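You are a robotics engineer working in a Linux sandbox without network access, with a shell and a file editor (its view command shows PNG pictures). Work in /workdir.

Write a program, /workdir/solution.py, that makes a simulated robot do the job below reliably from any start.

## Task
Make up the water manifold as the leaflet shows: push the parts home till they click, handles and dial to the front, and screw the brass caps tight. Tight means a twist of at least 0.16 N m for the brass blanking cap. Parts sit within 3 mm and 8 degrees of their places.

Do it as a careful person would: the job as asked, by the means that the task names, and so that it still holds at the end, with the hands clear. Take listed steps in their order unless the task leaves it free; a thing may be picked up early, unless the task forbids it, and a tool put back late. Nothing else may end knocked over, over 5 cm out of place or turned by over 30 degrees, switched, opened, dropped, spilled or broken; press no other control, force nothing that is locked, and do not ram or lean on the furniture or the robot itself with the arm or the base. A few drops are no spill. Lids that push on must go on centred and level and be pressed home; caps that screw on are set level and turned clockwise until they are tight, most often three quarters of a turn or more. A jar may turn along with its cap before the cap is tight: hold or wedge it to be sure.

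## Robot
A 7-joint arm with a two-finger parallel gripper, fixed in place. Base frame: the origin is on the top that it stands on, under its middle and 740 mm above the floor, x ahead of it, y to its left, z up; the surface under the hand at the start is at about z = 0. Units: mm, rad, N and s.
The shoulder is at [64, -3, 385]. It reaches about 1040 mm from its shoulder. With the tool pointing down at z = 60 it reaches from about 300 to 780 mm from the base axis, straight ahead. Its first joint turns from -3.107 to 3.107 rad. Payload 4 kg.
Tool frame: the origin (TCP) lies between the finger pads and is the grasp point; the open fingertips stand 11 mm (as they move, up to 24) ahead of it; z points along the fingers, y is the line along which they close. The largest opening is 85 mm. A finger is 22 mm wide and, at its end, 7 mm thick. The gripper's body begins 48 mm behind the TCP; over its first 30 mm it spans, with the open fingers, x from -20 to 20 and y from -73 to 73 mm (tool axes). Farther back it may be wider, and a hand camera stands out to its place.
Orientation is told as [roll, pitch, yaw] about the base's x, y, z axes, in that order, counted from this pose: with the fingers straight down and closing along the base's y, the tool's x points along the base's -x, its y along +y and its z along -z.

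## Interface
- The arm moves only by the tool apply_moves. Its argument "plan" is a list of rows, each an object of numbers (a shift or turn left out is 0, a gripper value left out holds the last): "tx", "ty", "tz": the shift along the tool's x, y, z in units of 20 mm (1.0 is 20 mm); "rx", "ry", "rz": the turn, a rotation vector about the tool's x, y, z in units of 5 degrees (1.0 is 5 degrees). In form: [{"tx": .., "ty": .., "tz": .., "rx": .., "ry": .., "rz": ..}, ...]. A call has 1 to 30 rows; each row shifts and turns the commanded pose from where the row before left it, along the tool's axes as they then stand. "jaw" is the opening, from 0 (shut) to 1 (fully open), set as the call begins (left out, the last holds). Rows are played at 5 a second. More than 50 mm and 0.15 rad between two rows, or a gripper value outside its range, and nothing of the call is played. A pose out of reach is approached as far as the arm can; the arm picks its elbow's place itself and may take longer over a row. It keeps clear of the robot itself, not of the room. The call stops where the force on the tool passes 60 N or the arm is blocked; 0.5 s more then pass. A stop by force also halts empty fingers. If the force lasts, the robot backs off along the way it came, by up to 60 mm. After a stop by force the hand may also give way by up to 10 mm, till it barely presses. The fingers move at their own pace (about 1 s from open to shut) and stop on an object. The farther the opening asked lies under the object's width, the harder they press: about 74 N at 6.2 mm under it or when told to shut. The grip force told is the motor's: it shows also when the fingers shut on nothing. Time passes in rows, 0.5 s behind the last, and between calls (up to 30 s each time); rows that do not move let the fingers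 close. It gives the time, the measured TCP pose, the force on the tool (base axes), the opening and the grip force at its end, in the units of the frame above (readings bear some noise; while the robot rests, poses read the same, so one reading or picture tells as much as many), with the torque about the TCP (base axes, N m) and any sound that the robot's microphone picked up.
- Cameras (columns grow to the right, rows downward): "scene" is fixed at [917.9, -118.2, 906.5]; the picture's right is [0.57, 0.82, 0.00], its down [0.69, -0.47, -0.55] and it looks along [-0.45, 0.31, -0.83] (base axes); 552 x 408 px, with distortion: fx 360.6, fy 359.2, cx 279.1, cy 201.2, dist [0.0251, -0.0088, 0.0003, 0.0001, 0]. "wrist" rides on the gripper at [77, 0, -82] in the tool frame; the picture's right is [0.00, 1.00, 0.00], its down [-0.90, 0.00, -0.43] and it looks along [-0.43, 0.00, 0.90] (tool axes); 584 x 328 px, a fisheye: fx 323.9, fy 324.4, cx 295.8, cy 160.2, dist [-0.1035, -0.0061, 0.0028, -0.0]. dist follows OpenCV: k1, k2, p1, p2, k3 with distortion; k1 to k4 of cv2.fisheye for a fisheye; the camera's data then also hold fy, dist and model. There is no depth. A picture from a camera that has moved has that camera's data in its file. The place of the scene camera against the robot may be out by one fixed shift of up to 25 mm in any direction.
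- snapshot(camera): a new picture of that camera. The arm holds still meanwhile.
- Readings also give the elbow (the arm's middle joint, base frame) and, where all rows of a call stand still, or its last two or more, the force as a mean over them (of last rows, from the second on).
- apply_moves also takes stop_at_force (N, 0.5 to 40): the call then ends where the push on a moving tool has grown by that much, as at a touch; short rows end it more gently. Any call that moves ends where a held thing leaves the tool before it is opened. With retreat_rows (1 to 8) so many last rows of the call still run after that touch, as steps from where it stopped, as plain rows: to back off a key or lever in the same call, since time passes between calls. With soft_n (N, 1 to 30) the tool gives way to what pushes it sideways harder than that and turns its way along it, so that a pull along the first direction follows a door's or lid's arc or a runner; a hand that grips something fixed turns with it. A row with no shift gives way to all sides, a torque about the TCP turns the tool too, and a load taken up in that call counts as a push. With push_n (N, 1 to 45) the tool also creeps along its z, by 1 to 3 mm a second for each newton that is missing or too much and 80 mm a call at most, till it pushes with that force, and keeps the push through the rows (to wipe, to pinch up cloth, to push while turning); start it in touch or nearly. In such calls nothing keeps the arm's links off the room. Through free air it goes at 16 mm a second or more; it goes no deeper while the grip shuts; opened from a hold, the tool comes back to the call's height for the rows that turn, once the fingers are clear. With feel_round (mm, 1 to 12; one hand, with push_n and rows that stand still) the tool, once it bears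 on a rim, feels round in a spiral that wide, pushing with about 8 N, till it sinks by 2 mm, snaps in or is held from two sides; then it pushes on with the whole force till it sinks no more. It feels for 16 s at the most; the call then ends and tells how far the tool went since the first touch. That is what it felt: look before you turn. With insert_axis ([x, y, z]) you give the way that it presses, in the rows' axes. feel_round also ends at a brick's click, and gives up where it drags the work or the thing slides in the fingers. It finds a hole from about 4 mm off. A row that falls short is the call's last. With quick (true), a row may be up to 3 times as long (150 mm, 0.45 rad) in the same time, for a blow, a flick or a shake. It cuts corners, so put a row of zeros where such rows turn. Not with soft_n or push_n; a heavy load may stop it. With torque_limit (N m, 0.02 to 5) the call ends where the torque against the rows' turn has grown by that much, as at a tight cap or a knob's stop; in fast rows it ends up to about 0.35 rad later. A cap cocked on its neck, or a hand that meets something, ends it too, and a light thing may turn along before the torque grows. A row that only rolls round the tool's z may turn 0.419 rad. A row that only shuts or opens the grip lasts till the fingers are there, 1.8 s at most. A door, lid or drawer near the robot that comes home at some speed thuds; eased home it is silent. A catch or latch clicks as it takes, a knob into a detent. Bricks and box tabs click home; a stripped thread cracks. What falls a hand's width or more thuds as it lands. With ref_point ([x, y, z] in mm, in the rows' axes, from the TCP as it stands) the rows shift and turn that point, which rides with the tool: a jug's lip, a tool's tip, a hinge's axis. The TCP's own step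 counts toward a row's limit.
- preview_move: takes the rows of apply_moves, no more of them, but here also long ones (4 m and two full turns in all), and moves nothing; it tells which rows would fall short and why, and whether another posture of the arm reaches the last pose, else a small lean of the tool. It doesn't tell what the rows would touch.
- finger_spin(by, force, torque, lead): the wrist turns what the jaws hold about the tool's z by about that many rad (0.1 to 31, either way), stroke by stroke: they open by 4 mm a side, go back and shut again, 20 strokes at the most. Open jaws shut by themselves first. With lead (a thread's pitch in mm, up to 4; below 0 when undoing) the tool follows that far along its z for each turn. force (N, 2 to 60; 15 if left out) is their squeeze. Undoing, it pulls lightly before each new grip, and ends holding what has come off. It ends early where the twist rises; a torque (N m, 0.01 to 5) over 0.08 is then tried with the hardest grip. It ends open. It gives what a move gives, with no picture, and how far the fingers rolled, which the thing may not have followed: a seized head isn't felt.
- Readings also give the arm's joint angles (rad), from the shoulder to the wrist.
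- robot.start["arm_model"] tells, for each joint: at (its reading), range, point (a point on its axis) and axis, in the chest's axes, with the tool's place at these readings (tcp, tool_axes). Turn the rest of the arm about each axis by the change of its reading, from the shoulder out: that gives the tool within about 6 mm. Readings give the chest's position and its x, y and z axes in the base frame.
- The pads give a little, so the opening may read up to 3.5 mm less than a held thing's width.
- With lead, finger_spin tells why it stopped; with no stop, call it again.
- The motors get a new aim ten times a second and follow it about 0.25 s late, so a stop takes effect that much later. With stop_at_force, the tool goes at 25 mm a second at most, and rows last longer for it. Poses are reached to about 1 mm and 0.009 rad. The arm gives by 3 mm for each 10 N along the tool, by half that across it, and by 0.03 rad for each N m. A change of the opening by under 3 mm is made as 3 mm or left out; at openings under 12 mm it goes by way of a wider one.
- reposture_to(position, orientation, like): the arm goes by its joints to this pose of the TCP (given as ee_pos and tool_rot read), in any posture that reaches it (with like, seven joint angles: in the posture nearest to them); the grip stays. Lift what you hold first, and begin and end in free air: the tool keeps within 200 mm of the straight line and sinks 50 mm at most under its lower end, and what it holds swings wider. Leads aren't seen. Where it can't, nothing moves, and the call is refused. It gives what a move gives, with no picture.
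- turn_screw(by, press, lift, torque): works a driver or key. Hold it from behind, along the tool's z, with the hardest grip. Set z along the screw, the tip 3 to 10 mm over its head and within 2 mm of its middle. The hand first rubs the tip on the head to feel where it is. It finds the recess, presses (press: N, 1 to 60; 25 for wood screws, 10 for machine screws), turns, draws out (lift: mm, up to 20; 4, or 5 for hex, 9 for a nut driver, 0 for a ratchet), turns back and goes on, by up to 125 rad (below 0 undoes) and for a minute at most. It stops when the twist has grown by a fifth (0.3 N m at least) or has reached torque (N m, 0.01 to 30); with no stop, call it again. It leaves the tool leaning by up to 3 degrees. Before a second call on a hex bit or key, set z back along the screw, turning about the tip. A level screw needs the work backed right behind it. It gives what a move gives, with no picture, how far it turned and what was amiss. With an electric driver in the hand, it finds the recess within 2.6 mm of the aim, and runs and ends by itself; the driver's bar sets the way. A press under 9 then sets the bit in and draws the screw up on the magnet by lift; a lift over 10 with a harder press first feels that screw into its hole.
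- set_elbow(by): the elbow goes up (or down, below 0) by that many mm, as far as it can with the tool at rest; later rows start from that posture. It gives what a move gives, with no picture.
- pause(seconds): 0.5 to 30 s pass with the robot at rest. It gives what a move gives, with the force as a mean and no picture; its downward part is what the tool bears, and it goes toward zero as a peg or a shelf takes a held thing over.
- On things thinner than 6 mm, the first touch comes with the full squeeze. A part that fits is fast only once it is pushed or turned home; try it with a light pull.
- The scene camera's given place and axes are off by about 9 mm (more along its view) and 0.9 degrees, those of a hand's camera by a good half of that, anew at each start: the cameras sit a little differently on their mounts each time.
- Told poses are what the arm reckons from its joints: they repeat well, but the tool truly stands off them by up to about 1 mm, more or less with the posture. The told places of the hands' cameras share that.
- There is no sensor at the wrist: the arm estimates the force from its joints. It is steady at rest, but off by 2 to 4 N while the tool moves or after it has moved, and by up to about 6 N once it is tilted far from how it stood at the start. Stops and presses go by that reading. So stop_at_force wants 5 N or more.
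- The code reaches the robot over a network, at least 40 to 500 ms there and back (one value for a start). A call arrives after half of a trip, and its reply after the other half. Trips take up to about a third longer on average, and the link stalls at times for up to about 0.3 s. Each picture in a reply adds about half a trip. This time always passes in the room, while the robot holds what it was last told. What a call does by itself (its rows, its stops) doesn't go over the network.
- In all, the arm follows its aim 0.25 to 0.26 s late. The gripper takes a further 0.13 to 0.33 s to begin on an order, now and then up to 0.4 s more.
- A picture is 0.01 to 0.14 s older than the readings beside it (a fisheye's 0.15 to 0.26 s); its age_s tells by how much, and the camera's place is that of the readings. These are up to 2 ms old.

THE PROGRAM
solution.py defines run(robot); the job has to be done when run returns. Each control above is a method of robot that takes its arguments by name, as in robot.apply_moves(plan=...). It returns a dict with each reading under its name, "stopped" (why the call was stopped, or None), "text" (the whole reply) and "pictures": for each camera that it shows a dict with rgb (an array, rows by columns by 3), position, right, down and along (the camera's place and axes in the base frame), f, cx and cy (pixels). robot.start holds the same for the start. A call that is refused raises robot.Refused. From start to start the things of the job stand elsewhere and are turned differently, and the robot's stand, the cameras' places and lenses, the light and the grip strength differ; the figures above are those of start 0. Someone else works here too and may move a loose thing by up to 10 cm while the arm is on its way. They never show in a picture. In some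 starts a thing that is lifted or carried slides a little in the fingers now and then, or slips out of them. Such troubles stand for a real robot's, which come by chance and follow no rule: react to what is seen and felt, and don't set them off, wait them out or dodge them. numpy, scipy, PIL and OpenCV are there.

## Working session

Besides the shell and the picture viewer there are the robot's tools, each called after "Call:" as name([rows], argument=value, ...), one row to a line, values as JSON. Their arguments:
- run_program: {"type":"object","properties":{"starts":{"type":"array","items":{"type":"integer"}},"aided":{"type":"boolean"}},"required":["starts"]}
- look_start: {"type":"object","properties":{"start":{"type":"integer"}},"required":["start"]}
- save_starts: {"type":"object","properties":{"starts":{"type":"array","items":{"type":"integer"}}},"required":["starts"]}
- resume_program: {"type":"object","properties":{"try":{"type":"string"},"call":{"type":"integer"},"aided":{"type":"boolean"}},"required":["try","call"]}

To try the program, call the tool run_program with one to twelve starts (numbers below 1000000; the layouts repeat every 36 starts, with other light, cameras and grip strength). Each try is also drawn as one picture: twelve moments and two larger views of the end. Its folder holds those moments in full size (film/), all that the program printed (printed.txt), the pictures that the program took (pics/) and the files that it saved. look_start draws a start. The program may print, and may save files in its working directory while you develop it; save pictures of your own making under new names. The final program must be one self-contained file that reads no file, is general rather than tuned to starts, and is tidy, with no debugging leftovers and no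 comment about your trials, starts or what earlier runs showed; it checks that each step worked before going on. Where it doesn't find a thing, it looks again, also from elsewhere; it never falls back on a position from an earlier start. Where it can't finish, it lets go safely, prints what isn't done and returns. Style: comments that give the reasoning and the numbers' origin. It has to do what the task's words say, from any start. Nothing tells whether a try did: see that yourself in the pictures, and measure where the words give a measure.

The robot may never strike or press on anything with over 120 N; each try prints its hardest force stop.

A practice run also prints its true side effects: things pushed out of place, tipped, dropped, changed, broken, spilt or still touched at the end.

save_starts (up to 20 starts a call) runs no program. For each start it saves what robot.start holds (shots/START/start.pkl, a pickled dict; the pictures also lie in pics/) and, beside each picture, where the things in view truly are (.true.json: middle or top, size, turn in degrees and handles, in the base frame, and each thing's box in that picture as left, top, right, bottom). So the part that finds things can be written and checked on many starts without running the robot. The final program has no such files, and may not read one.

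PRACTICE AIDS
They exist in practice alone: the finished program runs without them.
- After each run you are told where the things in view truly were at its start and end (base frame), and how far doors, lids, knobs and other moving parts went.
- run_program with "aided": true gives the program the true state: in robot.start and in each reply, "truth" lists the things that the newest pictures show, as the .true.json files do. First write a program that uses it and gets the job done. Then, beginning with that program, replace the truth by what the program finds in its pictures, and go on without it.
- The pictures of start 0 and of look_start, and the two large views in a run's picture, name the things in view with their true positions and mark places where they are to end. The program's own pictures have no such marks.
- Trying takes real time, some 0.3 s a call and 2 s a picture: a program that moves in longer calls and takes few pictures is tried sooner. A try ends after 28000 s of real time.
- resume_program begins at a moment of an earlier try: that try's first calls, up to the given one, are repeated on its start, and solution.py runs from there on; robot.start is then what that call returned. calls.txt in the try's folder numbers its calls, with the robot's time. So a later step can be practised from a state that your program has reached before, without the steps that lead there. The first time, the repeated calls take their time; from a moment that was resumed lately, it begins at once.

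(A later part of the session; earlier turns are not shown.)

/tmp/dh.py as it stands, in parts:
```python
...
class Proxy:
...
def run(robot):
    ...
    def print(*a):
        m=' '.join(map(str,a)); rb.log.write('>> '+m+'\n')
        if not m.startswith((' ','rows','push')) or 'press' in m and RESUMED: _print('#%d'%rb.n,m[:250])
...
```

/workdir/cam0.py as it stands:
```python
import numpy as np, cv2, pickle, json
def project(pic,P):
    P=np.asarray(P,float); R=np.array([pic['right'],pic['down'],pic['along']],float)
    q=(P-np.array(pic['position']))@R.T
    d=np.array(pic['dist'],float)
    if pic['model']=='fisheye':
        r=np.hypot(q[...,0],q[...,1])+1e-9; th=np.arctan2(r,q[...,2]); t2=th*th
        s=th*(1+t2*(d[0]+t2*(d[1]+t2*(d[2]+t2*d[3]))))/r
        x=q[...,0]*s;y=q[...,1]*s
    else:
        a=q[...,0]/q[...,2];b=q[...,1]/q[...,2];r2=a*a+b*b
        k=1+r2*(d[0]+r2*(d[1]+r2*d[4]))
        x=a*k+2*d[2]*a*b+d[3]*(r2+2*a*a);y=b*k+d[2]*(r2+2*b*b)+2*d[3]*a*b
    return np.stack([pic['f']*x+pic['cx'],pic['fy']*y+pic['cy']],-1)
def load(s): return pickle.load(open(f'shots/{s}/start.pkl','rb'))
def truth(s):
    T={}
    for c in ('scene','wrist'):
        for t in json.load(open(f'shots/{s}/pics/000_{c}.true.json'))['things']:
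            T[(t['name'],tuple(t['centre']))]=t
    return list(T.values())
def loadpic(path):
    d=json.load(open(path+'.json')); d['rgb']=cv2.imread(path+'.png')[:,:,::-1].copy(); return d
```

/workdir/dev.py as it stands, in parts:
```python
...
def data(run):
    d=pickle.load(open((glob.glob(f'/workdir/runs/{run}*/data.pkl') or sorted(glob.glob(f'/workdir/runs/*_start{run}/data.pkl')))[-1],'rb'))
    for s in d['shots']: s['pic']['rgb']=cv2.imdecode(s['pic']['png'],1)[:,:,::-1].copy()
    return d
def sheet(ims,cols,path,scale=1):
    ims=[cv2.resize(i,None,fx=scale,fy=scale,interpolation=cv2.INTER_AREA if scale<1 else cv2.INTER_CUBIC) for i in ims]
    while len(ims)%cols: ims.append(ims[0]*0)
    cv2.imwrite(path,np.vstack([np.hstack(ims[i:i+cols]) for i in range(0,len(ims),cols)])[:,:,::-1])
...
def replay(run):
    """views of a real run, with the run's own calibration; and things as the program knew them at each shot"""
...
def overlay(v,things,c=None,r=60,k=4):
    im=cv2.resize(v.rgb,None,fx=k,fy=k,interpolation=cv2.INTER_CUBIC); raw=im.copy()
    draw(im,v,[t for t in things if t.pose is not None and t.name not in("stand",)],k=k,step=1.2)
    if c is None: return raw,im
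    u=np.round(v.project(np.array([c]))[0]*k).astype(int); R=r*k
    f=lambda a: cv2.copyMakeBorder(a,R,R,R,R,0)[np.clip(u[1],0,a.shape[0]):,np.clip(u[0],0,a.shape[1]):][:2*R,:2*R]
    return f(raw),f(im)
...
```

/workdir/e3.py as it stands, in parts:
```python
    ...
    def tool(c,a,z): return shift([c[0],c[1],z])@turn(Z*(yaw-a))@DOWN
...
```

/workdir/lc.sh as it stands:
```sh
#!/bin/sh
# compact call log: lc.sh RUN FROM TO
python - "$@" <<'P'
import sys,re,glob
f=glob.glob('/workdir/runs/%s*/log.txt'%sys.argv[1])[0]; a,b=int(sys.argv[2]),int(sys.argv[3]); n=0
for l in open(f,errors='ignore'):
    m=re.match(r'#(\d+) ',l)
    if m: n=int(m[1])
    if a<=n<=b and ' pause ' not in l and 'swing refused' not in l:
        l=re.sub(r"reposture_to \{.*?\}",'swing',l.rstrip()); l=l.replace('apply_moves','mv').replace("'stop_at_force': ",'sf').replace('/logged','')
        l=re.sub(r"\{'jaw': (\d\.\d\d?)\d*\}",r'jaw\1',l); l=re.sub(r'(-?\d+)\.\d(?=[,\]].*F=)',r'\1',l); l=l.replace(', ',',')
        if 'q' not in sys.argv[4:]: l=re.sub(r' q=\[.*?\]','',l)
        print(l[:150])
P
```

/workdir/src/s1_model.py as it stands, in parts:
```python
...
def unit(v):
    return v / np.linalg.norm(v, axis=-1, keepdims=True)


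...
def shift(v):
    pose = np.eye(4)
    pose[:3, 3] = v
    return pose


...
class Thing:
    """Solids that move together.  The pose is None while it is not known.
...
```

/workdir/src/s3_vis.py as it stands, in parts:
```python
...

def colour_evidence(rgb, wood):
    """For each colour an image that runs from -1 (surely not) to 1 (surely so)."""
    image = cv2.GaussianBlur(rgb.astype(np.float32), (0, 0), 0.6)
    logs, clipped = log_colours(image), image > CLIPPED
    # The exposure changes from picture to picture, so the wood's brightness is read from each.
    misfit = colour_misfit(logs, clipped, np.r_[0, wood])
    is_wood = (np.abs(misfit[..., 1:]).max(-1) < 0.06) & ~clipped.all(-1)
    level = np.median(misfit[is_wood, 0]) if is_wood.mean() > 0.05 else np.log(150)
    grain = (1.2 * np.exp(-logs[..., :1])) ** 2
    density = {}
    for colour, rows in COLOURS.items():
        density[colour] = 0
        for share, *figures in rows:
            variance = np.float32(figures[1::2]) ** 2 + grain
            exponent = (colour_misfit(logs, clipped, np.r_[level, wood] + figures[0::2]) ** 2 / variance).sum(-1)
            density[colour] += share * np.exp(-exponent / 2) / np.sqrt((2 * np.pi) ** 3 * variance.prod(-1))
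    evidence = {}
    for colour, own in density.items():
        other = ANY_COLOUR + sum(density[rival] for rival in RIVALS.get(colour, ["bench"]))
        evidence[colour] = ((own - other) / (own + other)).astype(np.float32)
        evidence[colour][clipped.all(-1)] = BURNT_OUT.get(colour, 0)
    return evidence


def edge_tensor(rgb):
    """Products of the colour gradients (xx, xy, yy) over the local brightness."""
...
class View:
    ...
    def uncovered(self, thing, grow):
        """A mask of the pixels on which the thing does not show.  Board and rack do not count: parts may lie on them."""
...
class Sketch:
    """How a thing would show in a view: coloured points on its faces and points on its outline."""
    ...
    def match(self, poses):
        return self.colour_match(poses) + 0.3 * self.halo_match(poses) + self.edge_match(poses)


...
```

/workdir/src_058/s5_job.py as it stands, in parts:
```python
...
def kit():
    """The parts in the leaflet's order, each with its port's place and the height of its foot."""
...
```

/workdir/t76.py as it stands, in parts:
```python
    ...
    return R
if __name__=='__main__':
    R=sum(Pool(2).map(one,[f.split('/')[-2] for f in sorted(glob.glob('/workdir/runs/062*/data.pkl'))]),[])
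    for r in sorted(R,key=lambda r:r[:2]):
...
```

```bash
cd /workdir; export OMP_NUM_THREADS=1 OPENBLAS_NUM_THREADS=1; cat > t77.py <<'E'
# differential in-hand measures against the truth
from dev import *
from multiprocessing import Pool
def moved(thing,a,b,tool_a):
    """rows by which the edges within the part's picture have moved from view a to view b"""
    inside=(1-a.uncovered(Thing('x',[s for s in thing.solids],thing.pose),2))*a.usable
    ys,xs=np.nonzero(inside>0.5)
    def feat(v):
        e=edge_tensor(v.rgb); n=0.004+e[...,0]+e[...,2]
        return np.dstack([(e[...,0]-e[...,2])/n,2*e[...,1]/n])
    A,B=feat(a),feat(b); sh=np.arange(-40,41); sc=[]
    for s in sh:
        y=(ys+s).clip(0,327); u,w=A[ys,xs],B[y,xs]; sc.append((u*w).sum()/np.sqrt((u*u).sum()*(w*w).sum()))
    k=int(np.argmax(sc)); px=np.linalg.norm(thing.middle-a.eye)/a.camera.focus[1]
    return -sh[k]*px,sc[k],sc[40]
def one(run):
    d,cam,views,world=replay(run); K=kit(); R=[]; prev=None
    for i,s in enumerate(d['shots']):
        h=s.get('held')
        if not h: continue
        p=K[h['k']]; tool=h['tool']; P=tool@h['in_hand']; mid=(P@p.bounds.pose)[:3,3]
        c=min([(np.linalg.norm(np.array(t['centre'])-mid),k) for k,t in enumerate(s['truth'] or [])] or [(99,0)])
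        across=np.cross(tool[:3,1],unit(mid-views[i].eye))
        e=across@(np.array(s['truth'][c[1]]['centre'])-mid) if c[0]<25 else np.nan
        t=Thing(p.name,p.solids,P); sk=Sketch(t,views[i],[])
        offs=np.arange(-16,16.1,0.4); f=offs[np.argmax(sk.match(np.array([shift(across*o)@P for o in offs])))]
        views[i].__dict__.pop('evidence',None)
        if h['tag']=='lifted': prev=(e,f,i,t,tool); continue
        m=moved(prev[3],views[prev[2]],views[i],prev[4])
        R.append((p.kind,run[-3:],i,prev[0],e,prev[1],f,e-prev[0],f-prev[1],*m))
    return R
if __name__=='__main__':
    R=sum(Pool(2).map(one,[f.split('/')[-2] for f in sorted(glob.glob('/workdir/runs/062*/data.pkl'))]),[])
    for r in sorted(R,key=lambda r:r[:2]):
        if r[0]=='cap' or abs(r[7])>1.2 or abs(r[8])>2 or abs(r[9])>1.2 or abs(r[4])>2: print('%-7s %s %3d true %5.1f %5.1f fit %5.1f %5.1f | diff true %5.1f fit %5.1f img %5.1f (%.2f %.2f)'%r)
    print(len(R))
E
time python t77.py
```

```text
cap     123  65 true   nan   nan fit   0.4   0.4 | diff true   nan fit   0.0 img   0.0 (0.60 0.60)
cap     123  72 true   nan   nan fit   1.2   1.2 | diff true   nan fit   0.0 img   0.0 (0.58 0.58)
cap     123  79 true   nan   nan fit   1.2   1.2 | diff true   nan fit   0.0 img   0.0 (0.65 0.65)
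cap     128  76 true   0.3   2.5 fit   0.8   2.8 | diff true   2.2 fit   2.0 img   2.5 (0.53 0.16)
cap     128  83 true   0.7   2.9 fit   0.8   2.4 | diff true   2.3 fit   1.6 img   1.6 (0.50 0.16)
cap     128  90 true   0.2   0.3 fit   0.8   1.2 | diff true   0.1 fit   0.4 img   0.0 (0.70 0.70)
cap     143  78 true  -1.0  -0.0 fit   0.4   0.4 | diff true   0.9 fit   0.0 img   0.0 (0.63 0.63)
cap     143  85 true  -0.1   0.0 fit   1.2   0.4 | diff true   0.1 fit  -0.8 img   0.0 (0.57 0.57)
cap     143  92 true  -0.6  -0.1 fit   0.8   0.8 | diff true   0.4 fit   0.0 img   0.0 (0.65 0.65)
cap     145  74 true  -0.3   0.1 fit   2.0   2.0 | diff true   0.4 fit   0.0 img   0.0 (0.75 0.75)
cap     145  83 true  -0.1  -0.1 fit   1.2   1.2 | diff true  -0.0 fit   0.0 img   0.0 (0.75 0.75)
cap     145  90 true  -0.8  -0.4 fit   0.8   1.2 | diff true   0.4 fit   0.4 img   0.0 (0.69 0.69)
cap     204  57 true   0.0  -0.1 fit   0.4   0.0 | diff true  -0.2 fit  -0.4 img   0.0 (0.58 0.58)
cap     204  64 true  -0.2  -0.4 fit   0.4   0.4 | diff true  -0.2 fit   0.0 img   0.0 (0.63 0.63)
cap     204  71 true  -0.7  -0.2 fit   0.4   0.4 | diff true   0.5 fit   0.0 img  -7.8 (0.46 0.34)
cap     205  83 true  -0.5  -0.3 fit   1.2   1.2 | diff true   0.2 fit   0.0 img   0.0 (0.69 0.69)
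cap     205  91 true  -1.2  -0.2 fit   0.8   0.8 | diff true   1.0 fit   0.0 img   0.0 (0.58 0.58)
cap     205  98 true  -0.9  -0.6 fit   1.2   1.2 | diff true   0.3 fit   0.0 img   0.0 (0.67 0.67)
cap     207  66 true   0.7  -0.1 fit   1.6   2.0 | diff true  -0.8 fit   0.4 img   0.0 (0.65 0.65)
cap     207  89 true  -0.5  -0.6 fit   9.2   1.6 | diff true  -0.2 fit  -7.6 img  -0.4 (0.60 0.59)
cap     207  94 true  -0.2   0.1 fit   1.2   1.2 | diff true   0.3 fit   0.0 img   0.0 (0.53 0.53)
cap     207 101 true   0.4  -0.3 fit   2.4   0.8 | diff true  -0.7 fit  -1.6 img   0.0 (0.57 0.57)
cap     207 121 true  -0.1   0.1 fit   1.6   0.8 | diff true   0.3 fit  -0.8 img   0.0 (0.66 0.66)
cap     207 128 true  -0.4  -1.0 fit   1.6   0.8 | diff true  -0.6 fit  -0.8 img   0.0 (0.48 0.48)
coupler 143  73 true   0.2  -0.0 fit   1.2  -0.8 | diff true  -0.2 fit  -2.0 img   0.0 (0.62 0.62)
coupler 145  65 true   3.6   4.5 fit   3.6   3.2 | diff true   0.9 fit  -0.4 img  -0.3 (0.54 0.51)
coupler 145  69 true  -0.6  -1.9 fit   0.0  -0.4 | diff true  -1.4 fit  -0.4 img  -0.7 (0.52 0.43)
coupler 205  78 true  -0.5   0.9 fit   1.2   1.6 | diff true   1.4 fit   0.4 img   0.0 (0.67 0.67)
gauge   128 114 true   0.9  -4.8 fit   0.0  -3.2 | diff true  -5.8 fit  -3.2 img  -4.5 (0.57 0.17)
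pipe    143  32 true   nan   nan fit  -0.4   1.2 | diff true   nan fit   1.6 img   1.5 (0.62 0.55)
pipe    145  16 true   5.4   5.4 fit  -1.2   4.0 | diff true   0.0 fit   5.2 img   0.0 (0.65 0.65)
valve   205  29 true  -0.5   1.8 fit   2.8   3.6 | diff true   2.3 fit   0.8 img   0.9 (0.43 0.36)
valve   205  33 true  -1.5  -0.0 fit   0.8   1.2 | diff true   1.4 fit   0.4 img   0.0 (0.58 0.58)
valve   205  71 true  -2.5  -0.9 fit   0.0   0.0 | diff true   1.6 fit   0.0 img   0.0 (0.59 0.59)
106
real	1m52.655s
user	2m48.387s
sys	0m2.493s
```

```bash
cd /workdir; ./lc.sh 059_start208 216 224 q; ./lc.sh 062_start145 324 332 q; ./lc.sh 059_start207 774 776 q; ./lc.sh 059_start201 497 512; ./lc.sh 059_start210 587 602
```

```text
#216 469.9 mv1  p=[364,-81,210] F=[0.7,-1.4,-0.1] w=41.6 q=[-1.9,1.3,-1.0,2.4,-0.3,0.3,2.2]
#217 471.4 mv4 {sf7} p=[363,-81,200] F=[0.7,-1.8,-2.1] w=41.6 q=[-1.9,1.3,-1.0,2.4,-0.3,0.3,2.2]
#218 472.7 mv3 {sf7} p=[364,-81,193] F=[1.3,-2.5,-2.2] w=41.6 q=[-1.9,1.3,-1.0,2.4,-0.3,0.3,2.3]
#219 474.3 mv8 {sf7} p=[363,-81,188] F=[-0.4,-1.0,-1.4] w=41.6 q=[-1.9,1.3,-1.0,2.4,-0.3,0.3,2.3]  stopped in row 4: the force on the tool changed by 
>>   insert blue valve: touched True at [-0.2 -0.  23.8] F [-0.4 -1.  -1.4] [-0.1 -0.2]
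#220 495.2 mv5 {'push_n': 10,'feel_round': 6,'insert_axis': [-0.9056880970308483,0.0016957740997839976,0.4239412639114564]} p=[362,-82,165] F=[5.6,12.
>>   feel_round None [-1.6 -0.6  1. ]
#221 497.0 mv1 jaw0.64 p=[362,-81,166] F=[1.9,-1.6,-0.7] w=54.7 q=[-1.9,1.4,-0.9,2.3,-0.2,0.3,2.3]
#222 498.1 mv2  p=[363,-91,222] F=[1.3,-2.5,-1.8] w=54.7 q=[-2.0,1.2,-1.0,2.4,-0.3,0.3,2.2]
>> trouble: the tool fell short of its pose
#223 499.4 mv3  p=[362,-92,272] F=[1.7,-1.2,-2.4] w=54.7 q=[-2.0,1.1,-1.2,2.4,-0.3,0.4,2.1]
#224 501.2 mv1 jaw1.0 p=[362,-92,272] F=[1.6,-1.6,-2.0] w=85.1 q=[-2.0,1.1,-1.2,2.4,-0.3,0.4,2.1]
#324 snapshot 49 _held_shot
#325 787.6 mv3 {sf7} p=[365,83,169] F=[-4.9,-2.0,4.1] w=41.7 q=[1.1,1.2,-0.3,2.4,1.4,1.4,-0.5]
#326 789.1 mv3 {sf7} p=[364,83,161] F=[-5.4,-0.7,4.3] w=41.7 q=[1.1,1.2,-0.3,2.4,1.4,1.4,-0.5]
#327 791.1 mv8 {sf7} p=[364,84,154] F=[-4.8,-2.4,4.9] w=41.7 q=[1.1,1.2,-0.3,2.4,1.4,1.4,-0.5]  stopped in row 5: the force on the tool changed by as 
>>   insert red valve: touched True at [-0.7  0.8 21.4] F [-4.8 -2.4  4.9] [-0.5  0. ]
#328 811.4 mv5 {'push_n': 10,'feel_round': 6,'insert_axis': [0.9408058391738723,0.001694722806314941,0.3389417367202745]} p=[362,84,132] F=[7.7,-9.1,8
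>>   feel_round None [-2.8  0.8 -0.5]
#329 813.4 mv1 jaw0.64 p=[362,83,132] F=[-4.7,-1.6,4.5] w=54.9 q=[1.1,1.3,-0.3,2.4,1.5,1.4,-0.6]
#330 814.9 mv3  p=[357,89,187] F=[-5.5,-2.3,4.6] w=54.9 q=[1.1,1.1,-0.3,2.5,1.4,1.4,-0.5]
>> trouble: the tool fell short of its pose
#331 816.4 mv3  p=[357,89,238] F=[-4.8,-1.0,4.2] w=54.9 q=[1.1,1.0,-0.4,2.5,1.3,1.4,-0.4]
#332 818.6 mv1 jaw1.0 p=[357,89,237] F=[-5.1,-1.1,4.3] w=85.1 q=[1.1,1.0,-0.4,2.5,1.3,1.4,-0.4]
#774 1899.5 swing p=[214,146,202] F=[1.0,1.3,0.5] w=42.3 q=[0.7,0.2,-0.1,2.5,0.0,0.4,0.8]
#775 1901.0 mv1 jaw0.34 p=[213,146,202] F=[0.9,0.9,0.2] w=30.7 q=[0.7,0.2,-0.1,2.5,0.0,0.4,0.8]
>>    0.0 off [-0.2 -0.2 -0.2] F [0.9 0.9 0.2] w 30.7 c [-0.2 -0.6] thud
#776 1906.3 swing p=[213,146,202] F=[1.1,-0.3,-0.5] w=30.7 q=[0.7,0.2,-0.0,2.5,0.0,0.4,-0.8] pop
>>    0.0 off [-0.1  0.1 -0.7] F [ 1.1 -0.3 -0.5] w 30.7 c [-0.2 -0.6] thudpop
#497 snapshot 49 side_looks
>>   cap end True 18 facing 0.79 rough 0.007
#498 1163.0 mv1  p=[61,-172,128] F=[0.1,0.1,0.6] w=85.3
#499 1164.4 mv1 jaw0.61 p=[61,-172,128] F=[0.5,0.3,-0.5] w=52.5
#500 1169.8 swing p=[135,-209,106] F=[1.5,1.1,-0.7] w=52.5
#502 snapshot 50 pick
#503 1175.5 mv16 {sf9} p=[125,-170,39] F=[1.1,1.4,1.1] w=52.5
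#504 1176.9 mv4 {sf9} p=[123,-165,28] F=[1.4,0.2,1.7] w=52.5
#505 1178.5 mv1 jaw0.0 p=[123,-166,28] F=[0.2,-1.8,1.5] w=0.0
#506 1180.1 mv1 jaw0.61 p=[123,-166,28] F=[0.2,-1.8,1.5] w=51.9
#507 1181.3 mv3  p=[134,-208,106] F=[0.4,0.0,-1.6] w=51.9
>> trouble: the jaws closed to 0 mm,which is not the cap
#508 1182.5 mv3  p=[134,-208,156] F=[0.4,0.2,-0.4] w=51.9
#509 1184.3 mv1 jaw1.0 p=[134,-208,156] F=[0.5,-0.1,-0.9] w=84.7
#510 1186.2 swing p=[122,-212,114] F=[1.8,1.4,-0.1] w=84.7
#512 snapshot 51 look_aslant
#588 snapshot 52 look_aslant
>>   cap end True 18 facing 0.89 rough 0.009
#589 1389.7 mv1 jaw0.61 p=[558,-337,125] F=[0.4,0.0,1.1] w=52.5
#590 1393.0 swing p=[557,-367,119] F=[0.1,1.5,0.7] w=52.5
#592 snapshot 53 pick
#593 1398.3 mv16 {sf9} p=[557,-367,40] F=[2.2,0.8,0.0] w=52.5
#594 1399.7 mv4 {sf9} p=[557,-367,28] F=[2.2,0.9,0.7] w=52.5
#595 1401.7 mv1 jaw0.0 p=[557,-367,28] F=[2.1,1.0,0.9] w=0.0
#596 1403.4 mv1 jaw0.61 p=[557,-367,28] F=[2.0,0.9,0.8] w=52.5
#597 1404.8 mv3  p=[557,-367,119] F=[2.7,0.5,0.0] w=52.5
>> trouble: the jaws closed to 0 mm,which is not the cap
#598 1405.9 mv3  p=[557,-367,169] F=[0.6,0.4,0.3] w=52.5
#599 1407.4 mv1 jaw1.0 p=[557,-367,169] F=[0.5,0.4,0.3] w=85.0
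#600 1412.1 swing p=[523,-362,123] F=[1.2,1.4,0.1] w=85.0
#602 snapshot 54 look_aslant
```

```bash
cd /workdir; export OMP_NUM_THREADS=1 OPENBLAS_NUM_THREADS=1; cat > t78.py <<'E'
from dev import *
ims=[]
for run,ii in (('062_start204',(70,71)),('062_start128',(75,76,82,83)),('062_start207',(127,128))):
    d,cam,views,world=replay(run); K=kit()
    for i in ii:
        h=d['shots'][i]['held']; p=K[h['k']]; p.pose=h['tool']@h['in_hand']
        raw,im=overlay(views[i],[p],p.middle,r=60,k=2); ims.append(im)
sheet(ims,4,'v/a.png')
E
python t78.py
```

```text
(no output)
```

View /workdir/v/a.png

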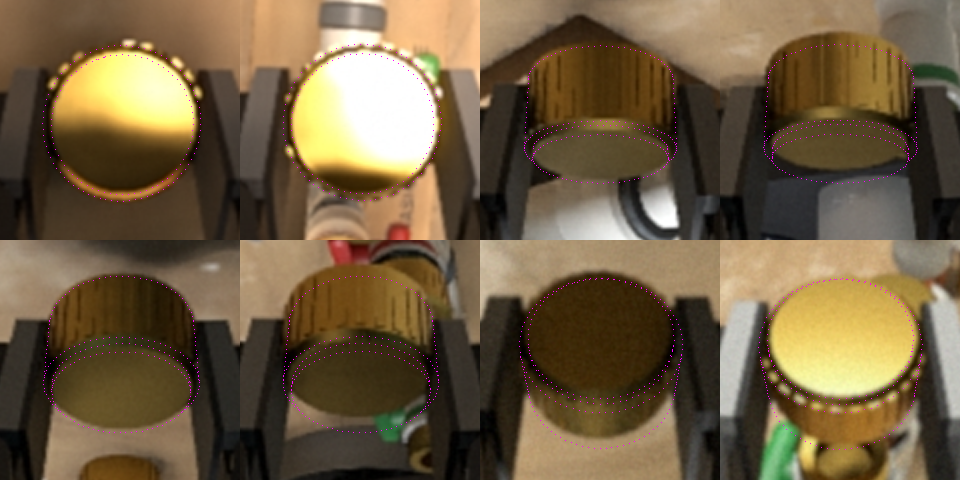

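```bash
cd /workdir; wc -l src/*.py; cat mk.sh; cat ed.py; cat src/s5_job.py
```

```text
    25 src/d_drop.py
    52 src/d_gather.py
    12 src/d_hand.py
    31 src/d_proxy.py
    32 src/d_truth.py
    42 src/d_wrap.py
   380 src/s1_model.py
   374 src/s2_arm.py
   401 src/s3_vis.py
   324 src/s3b_scene.py
   297 src/s4_plan.py
   388 src/s5_job.py
  2358 total
#!/bin/sh
cd /workdir && cat src/s1_model.py src/s2_arm.py src/s3_vis.py src/s3b_scene.py src/s4_plan.py src/s5_job.py $1 > solution.py && python -m py_compile solution.py && (python -m pyflakes solution.py 2>/dev/null | head; wc -l solution.py)
def sub(f,a,b):
    s=open(f).read(); assert s.count(a)==1,(f,a,s.count(a)); open(f,'w').write(s.replace(a,b))
def block(f,a,b,new):
    s=open(f).read(); assert s.count(a)==1,(f,a); i=s.index(a); j=s.index(b,i+1) if b else len(s); open(f,'w').write(s[:i]+new+s[j:])
m,arm,vis,sc,pl,job=['/workdir/src/%s.py'%n for n in ('s1_model','s2_arm','s3_vis','s3b_scene','s4_plan','s5_job')]


# ---------------------------------------------------------------------------- the job

TIGHT = 0.3                     # N m: the 0.16 that is asked for, and the wrist's friction
TRIES = 8
FRONT_TOLERANCE = 4 * DEG       # 8 degrees are allowed; a look is good to about 1


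def kit():
    """The parts in the leaflet's order, each with its port's place and the height of its foot."""
    pipes = [pipe("long pipe", 96), pipe("short pipe", 66), pipe("long pipe", 96), pipe("short pipe", 66)]
    fittings = [valve("blue"), valve("red"), valve("green"), coupler()]
    ends = [cap(), cap(), cap(), gauge()]
    for x, lower, middle, upper in zip(PORTS, pipes, fittings, ends):
        lower.place = x, PORT_FLOOR
        middle.place = x, PORT_FLOOR + lower.length - SOCKET_DEPTH
        upper.place = x, middle.place[1] + middle.length - (CAP_SET if upper.kind == "cap" else SOCKET_DEPTH)
        upper.base = middle
    # The red valve is the lowest, so its cap goes on while its neighbours leave the most room.
    return pipes + fittings + [ends[1], ends[0], ends[2], ends[3]]


class Job:
    def __init__(self, robot):
        self.parts = kit()
        self.scene = Scene(robot, self.parts)
        self.arm, self.camera = self.scene.arm, self.scene.camera
        self.planner = Planner(self.arm)
        self.held = None            # the part in the hand, and the hold with which it was taken
        self.done = []
        self.clicks_due = 0         # how many clicks the present step has to make
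        self.pushes_unanswered = 0  # how often it has given the firmest push and heard no click

    def run(self):
        self.persist(self.scene.survey)
        for part in self.parts:
            part.seat = self.scene.manifold.pose @ shift([part.place[0], 0, part.place[1]]) @ turn(-Z * np.pi / 2)
        for part in self.parts:
            self.arm.sounds, self.planner.tried = "", []
            self.clicks_due, self.pushes_unanswered = int(part.kind != "cap"), 0
            self.persist(self.mount, part)
            self.done.append(part)

    def persist(self, step, *arguments):
        """Tries a step until it works.  Every try begins with an empty hand and a new look."""
        for tries_left in reversed(range(TRIES)):
            try:
                return step(*arguments)
            except Trouble as trouble:
                print("trouble:", trouble)
                self.recover()
                if not tries_left:
                    raise

    def mount(self, part):
        if part.kind == "cap" and (part.seated or "pop" in self.arm.sounds):
            self.restore_valve(part)
        for _ in range(6):
            if not part.seated:
                self.bring(part)
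        if not part.seated:
            raise Trouble(f"the {part.name} is still not within the hand's reach")
        if part.kind == "cap":
            self.screw(part)
        else:
            self.secure(part)

    # ------------------------------------------------------------------------ carrying

    def bring(self, part):
        """Sets the part loosely on its seat or, if it lies awkwardly for that, gets it to a better spot."""
        self.scene.inspect(part)
        # The hand keeps ample room round it, and less only where it has to.
        if not (any(self.put_on_seat(part, margin) or self.put_aside(part, margin) for margin in (7, 2.5))
                or self.make_room(part) or self.push_out(part) or self.put_aside(part, 1)):
            raise Trouble(f"the hand finds no hold on the {part.name}")

    def put_on_seat(self, part, margin):
        start = self.arm.pose, self.arm.angles
        plan = not self.scene.leans(part) and self.planner.fitting(part, part.pose, part.seat, start, margin)
        if plan:
            self.pick(part, plan[0])
            self.insert(plan[1])
        return bool(plan)

    def make_room(self, part):
        """Puts aside a loose part that lies so near to this one that it may be in the hand's way."""
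        for other in self.parts:
            if other is not part and not other.seated and other.gap(carry(part.pose, part.skin), 40).min() < 40:
                self.scene.inspect(other)
                if self.put_aside(other, 2.5):
                    return True
        return False

    def push_out(self, part):
        plan = self.planner.pushing(part)
        if plan:
            print("push", part.name, plan[0][:3, 3].round(), plan[1][:3, 3].round())
            self.planner.tried.append(plan[0])
            self.arm.go(shift(Z * 30) @ plan[0], 0)
            if self.arm.feel(self.arm.aim(plan[0]), TOUCH, step=3) and self.arm.pose[2, 3] > plan[0][2, 3] + 5:
                raise Trouble(f"the hand met something beside the {part.name}")
            self.arm.feel(shift((plan[1] - plan[0])[:3, 3]) @ self.arm.pose, TOUCH + 2)
            self.arm.move(shift(Z * 30) @ self.arm.pose)
        return bool(plan)

    def put_aside(self, part, margin):
        plan = self.planner.resting(part, part.seat, self.scene.manifold.pose, (self.arm.pose, self.arm.angles), margin)
        if plan:
            self.pick(part, plan[0])
            self.set_down(plan[1])
        return bool(plan)

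    def pick(self, part, hold):
        arm = self.arm
        self.planner.tried.append(hold.tool)
        arm.go(hold.hover, hold.opening)
        if not self.scene.bears_out(part, self.camera.shoot()):
            part.pose = None
            raise Trouble(f"the {part.name} is no longer where it was")
        # The fingertips may well meet the bench at the very end.
        touched = arm.feel(hold.tool @ shift(-Z * 12), TOUCH + 2) or arm.feel(arm.aim(hold.tool), TOUCH + 2, step=3)
        if touched and np.linalg.norm(difference(arm.measured, hold.tool)[0]) > 4:
            arm.move(hold.hover)
            raise Trouble(f"the hand met something on its way to the {part.name}")
        arm.grip(0)
        if abs(arm.width - hold.width + 1) > 4:
            width = arm.width
            arm.grip(hold.opening)
            arm.move(hold.hover)
            raise Trouble(f"the jaws closed to {width:.0f} mm, which is not the {part.name}")
        # The jaws have centred the part between them; the other way it lies as far off as the hand stands.
        hold.tool = hold.tool @ shift(difference(hold.tool, arm.measured)[0] * [1, 0, 1])
        hold.width = arm.width
        self.held, part.pose, part.seated = (part, hold), None, False
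        arm.load = carry(np.linalg.inv(hold.tool) @ hold.part_pose, part.skin)
        if arm.feel(hold.lifted, 25):
            raise Trouble(f"the {part.name} is caught")

    def carry_to(self, placed):
        """Carries the held part to above a pose.  Returns the tool pose that puts it there."""
        part, hold = self.held
        goal = hold.tool_for(placed)
        self.planner.tried.append(goal)
        self.arm.go(shift(Z * ABOVE) @ goal)
        if self.arm.width < hold.width - 4:
            raise Trouble(f"the {part.name} has slipped out")
        return goal

    def release(self, placed):
        arm = self.arm
        part, hold = self.held
        arm.grip(min(hold.width + 13, OPEN))
        self.held, arm.load, part.pose = None, None, placed
        arm.move(shift(Z * 60) @ arm.pose)

    def set_down(self, placed):
        goal = self.carry_to(placed)
        self.arm.feel(shift(Z * 4) @ goal, TOUCH) or self.arm.feel(shift(-Z * 8) @ goal, TOUCH, step=2)
        self.release(placed)

    def insert(self, placed):
        """Lowers the held part into its socket, or a cap over its thread, and lets go."""
        arm = self.arm
        part = self.held[0]
        goal = self.carry_to(placed)
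        if part.kind == "cap":
            # The thread pulls a cap to its middle, and the hand would then pull the valve askew.
            # So the cap is let go half way on, and slides down the rest by itself.
            heights, entered = (20, 12, 7.5, 2.5), 4
        else:
            # A push fit slides freely up to its last millimetre.
            heights, entered = (36, 29, 7), 14

        def height():
            return arm.measured[2, 3] - goal[2, 3]

        for stage in heights:
            touched = arm.feel(arm.aim(shift(Z * stage) @ goal), TOUCH - (stage < 5), step=1.5 if stage < 5 else 3)
            if touched:
                break
            last = (arm.measured - goal)[:2, 3].round(1) if stage != heights[-1] else last
        print(f"  insert {part.name}: touched {touched} at {(arm.measured - goal)[:3, 3].round(1)} F {arm.force}", locals().get("last"))
        if touched and height() > entered and part.kind != "cap":
            arm.play([arm.pose] * 5, push_n=10, feel_round=6, insert_axis=(-arm.pose[2, :3]).tolist())
            print("  feel_round", arm.reading["stopped"], (arm.measured - goal)[:3, 3].round(1))
            arm.pose = arm.measured
        if touched and height() > entered:
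            arm.move(shift(Z * 30) @ arm.pose)
            raise Trouble(f"the {part.name} does not go onto its seat")
        part.seated, part.turned = True, 0
        self.release(placed.copy())

    def recover(self):
        """Leaves the hand empty and in free air.  A part that it still holds is put back where it was."""
        arm = self.arm
        arm.pose = arm.measured
        if self.held:
            part, hold = self.held
            try:
                if arm.width > hold.width - 4 and arm.opening == 0:
                    self.set_down(hold.part_pose)
            except Trouble as trouble:
                print("trouble:", trouble)
        if self.held or arm.opening < arm.width - 1:
            self.held, arm.load = None, None
            arm.grip(min(arm.width + 13, OPEN))
        if arm.pose[2, 3] < 280:
            ways = [straight(arm.pose, goal, 17) for goal in (shift(Z * 50) @ arm.pose, arm.pose @ shift(-Z * 50))]
            arm.play(max(ways, key=lambda way: arm.clearance(way, round(arm.width), limit=10).sum()))

    # ------------------------------------------------------------------------ making fast

    @property
    def open_joints(self):
        """How many push fits have yet to click.  One that is pulled askew comes apart with a pop."""
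        return self.clicks_due + self.arm.sounds.count("pop") - self.arm.sounds.count("snap")

    def take_top(self, part, hold):
        """Brings the open jaws round the upper end of a seated part."""
        arm, depth = self.arm, part.top_hold[1]
        self.planner.tried.append(hold.tool)
        arm.go(shift(Z * (depth + 25)) @ hold.tool, hold.opening)
        if arm.feel(shift(Z * 10) @ hold.tool, TOUCH + 2) or arm.feel(arm.aim(hold.tool), TOUCH + 2):
            raise Trouble(f"the hand met something at the {part.name}")

    def leave_top(self, part):
        self.arm.move(shift(Z * (part.top_hold[1] + 25)) @ self.arm.pose)

    def secure(self, part):
        """Turns a seated part to the front and presses it home."""
        if part.has_front:
            self.turn_to_front(part)
        if self.open_joints > 0:
            self.press(part)
            if part.has_front and abs(self.scene.measure_front(part)) > 1.5 * FRONT_TOLERANCE:
                raise Trouble(f"the {part.name} has turned under the push")

    def turn_to_front(self, part):
        arm = self.arm
        for _ in range(8):
            error, fast = self.scene.measure_front(part), self.open_joints <= 0
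            if abs(error) < FRONT_TOLERANCE * (1.5 if fast else 1):
                return
            hold, path = self.planner.turning(part, -error)
            self.take_top(part, hold)
            arm.grip(0 if fast else hold.width - 4)
            print("  width", arm.width)
            # A part that has clicked does not turn, so it is drawn out of its catch first.
            while self.open_joints <= 0 and arm.pose[2, 3] < hold.tool[2, 3] + 15:
                arm.play([shift(Z * 1.5) @ arm.pose] * 2)
            if self.open_joints <= 0:
                raise Trouble(f"the {part.name} does not come out of its catch")
            arm.follow([shift(Z * 3 * fast) @ pose for pose in path])
            arm.grip(hold.opening)
            self.leave_top(part)
        raise Trouble(f"the {part.name} does not turn to the front")

    def press(self, part):
        """Pushes on the part's upper end with the shut fingertips until all joints below have clicked."""
        arm = self.arm
        tool = self.planner.pressing(part)
        self.planner.tried.append(tool)
        arm.go(shift(Z * 32) @ tool, 0)
        touched = arm.feel(shift(Z * 6) @ tool, TOUCH)
        idle = arm.force
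        if not (touched or arm.feel(arm.aim(shift(-Z * 9) @ tool), TOUCH, step=2)):
            part.pose, part.seated = None, False
            raise Trouble(f"the {part.name} is not on its seat")
        first, drift, log = arm.pose, np.zeros(3), []
        while self.open_joints > 0 and arm.force[2] < FIRM - 2:
            if not -4 < arm.measured[2, 3] - tool[2, 3] < 12 or arm.pose[2, 3] < tool[2, 3] - 35:
                break
            # The arm gives sideways under a push, and 5 N from the side undo a joint.  So the hand
            # follows the side force, and goes on drifting that way (it takes 0.5 mm for each N).
            side = (arm.force - idle) * [1, 1, 0]
            drift = (drift + 0.12 * side).clip(-1.5, 1.5)
            down = min(7, FIRM - arm.force[2]) * SPRING
            if arm.play([shift(drift + 0.2 * side - Z * down) @ arm.pose] * 2):
                break
            log.append(f"{arm.measured[2, 3] - tool[2, 3]:.1f}/{(arm.force - idle).round().astype(int).tolist()}")
        height = arm.measured[2, 3] - tool[2, 3]
        print(f"  press {part.name}: lean {lean_of(tool) / DEG:.0f}", *log, (arm.measured - tool)[:2, 3].round(1), arm.sounds)
        arm.follow(straight(arm.pose, first, 6) + straight(first, shift(Z * 32) @ first, 12))
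        if abs(height) > 3.5:
            raise Trouble(f"the {part.name} stands {height:.0f} mm off its height")
        if self.open_joints > 0:
            # Two clicks at once may sound as one, so what stays silent under two such pushes is home.
            self.pushes_unanswered += 1
            if self.pushes_unanswered < 2:
                raise Trouble(f"the {part.name} has not clicked")
            self.clicks_due -= self.open_joints

    def spin(self, cap):
        """Turns a cap on its valve, stroke by stroke.  Tells whether the twist rose to TIGHT.

        A hand that is 1 mm off the cap's axis wrenches the valve out of its catch.  But shut jaws
        pull the hand onto that axis, so it is learnt from where they stand, at each end of each stroke.
        """
        arm, hold = self.arm, self.planner.screwing(cap)
        self.take_top(cap, hold)
        start, stroke = hold.tool, turn(Z * STROKE)
        free_run = 2 * np.pi * CAP_TRAVEL / PITCH - 0.8
        pops, tight = arm.sounds.count("pop"), False

        def centred(share):
            closing = arm.measured[:3, 1]
            print(f"   {cap.turned:.1f} off {(arm.measured - start)[:3, 3].round(1)} F {arm.force} w {arm.width} c {(start - hold.tool)[:2, 3].round(1)} {arm.sounds}")
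            return shift(share * closing * (closing @ (arm.measured - start)[:3, 3])) @ start

        for pose in (stroke, np.eye(4)):
            arm.roll(start @ pose)
            arm.grip(hold.width - 3)
            start = centred(1)
            arm.grip(hold.opening)
        while not tight and cap.turned < free_run + 8 and arm.sounds.count("pop") == pops:
            arm.roll(start)
            arm.grip(hold.width - 3)
            if arm.width < hold.width - 2.5:
                break
            start = centred(0.3)
            if cap.turned < free_run - 0.1:
                # This light grip slips before it could strip a thread that is tight sooner.
                angle = min(STROKE, free_run - cap.turned)
                arm.roll(start @ turn(Z * angle) @ shift(Z * PITCH * angle / (2 * np.pi)))
                start = centred(0.3)
            else:
                angle = 1
                tight = "torque asked for" in (arm.call("finger_spin", by=angle, torque=TIGHT, lead=PITCH) or "")
                arm.pose, arm.opening = arm.measured, arm.width
                print(f"  finger_spin {arm.reading['fingers rolled']} {arm.reading['stopped']} {arm.sounds}")
            cap.turned += angle
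            arm.grip(hold.opening)
        arm.grip(hold.opening)
        self.leave_top(cap)
        return tight and arm.sounds.count("pop") == pops

    def screw(self, cap):
        """Screws a cap tight, and checks that it has gone down its thread and that its valve has held."""
        pops = self.arm.sounds.count("pop")
        tight = self.spin(cap)
        depth = self.scene.measure_depth(cap)
        if self.arm.sounds.count("pop") > pops or not self.valve_holds(cap):
            cap.turned -= STROKE
            raise Trouble(f"the {cap.base.name} has come loose")
        if depth < CAP_TRAVEL - 3:
            self.take_off(cap)
            raise Trouble("the cap has not gone down its thread")
        if not tight:
            cap.turned -= 4
            raise Trouble("the cap does not get tight")

    def valve_holds(self, cap):
        return self.open_joints <= 0 and abs(self.scene.measure_front(cap.base)) < 1.75 * FRONT_TOLERANCE

    def restore_valve(self, cap):
        """Fits a valve anew that has come loose or turned.  It does not click home with its cap on."""
        if not self.valve_holds(cap):
            if cap.seated:
                self.take_off(cap)
            self.secure(cap.base)

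    def take_off(self, cap):
        """Unscrews a cap and sets it on the bench.  Under a push a loose valve follows by about a third."""
        arm, hold = self.arm, self.planner.screwing(cap)
        self.take_top(cap, hold)
        for _ in range(int(2 * max(cap.turned, 0) / STROKE) + 4):
            arm.roll(hold.tool @ turn(Z * STROKE))
            arm.grip(0)
            arm.play([arm.pose] * 2 + straight(arm.pose, hold.tool, 30), push_n=12)
            arm.pose = arm.measured
            arm.grip(hold.opening)
            arm.move(hold.tool)
        self.leave_top(cap)
        cap.pose, cap.turned = cap.seat.copy(), 0
        if not any(self.put_aside(cap, margin) for margin in (7, 2.5)):
            raise Trouble("the hand finds no way to take the cap off")


def run(robot):
    job = Job(robot)
    try:
        job.run()
    except Trouble:
        print("not done:", ", ".join(part.name for part in job.parts if part not in job.done))
    else:
        print("the manifold is made up")
```

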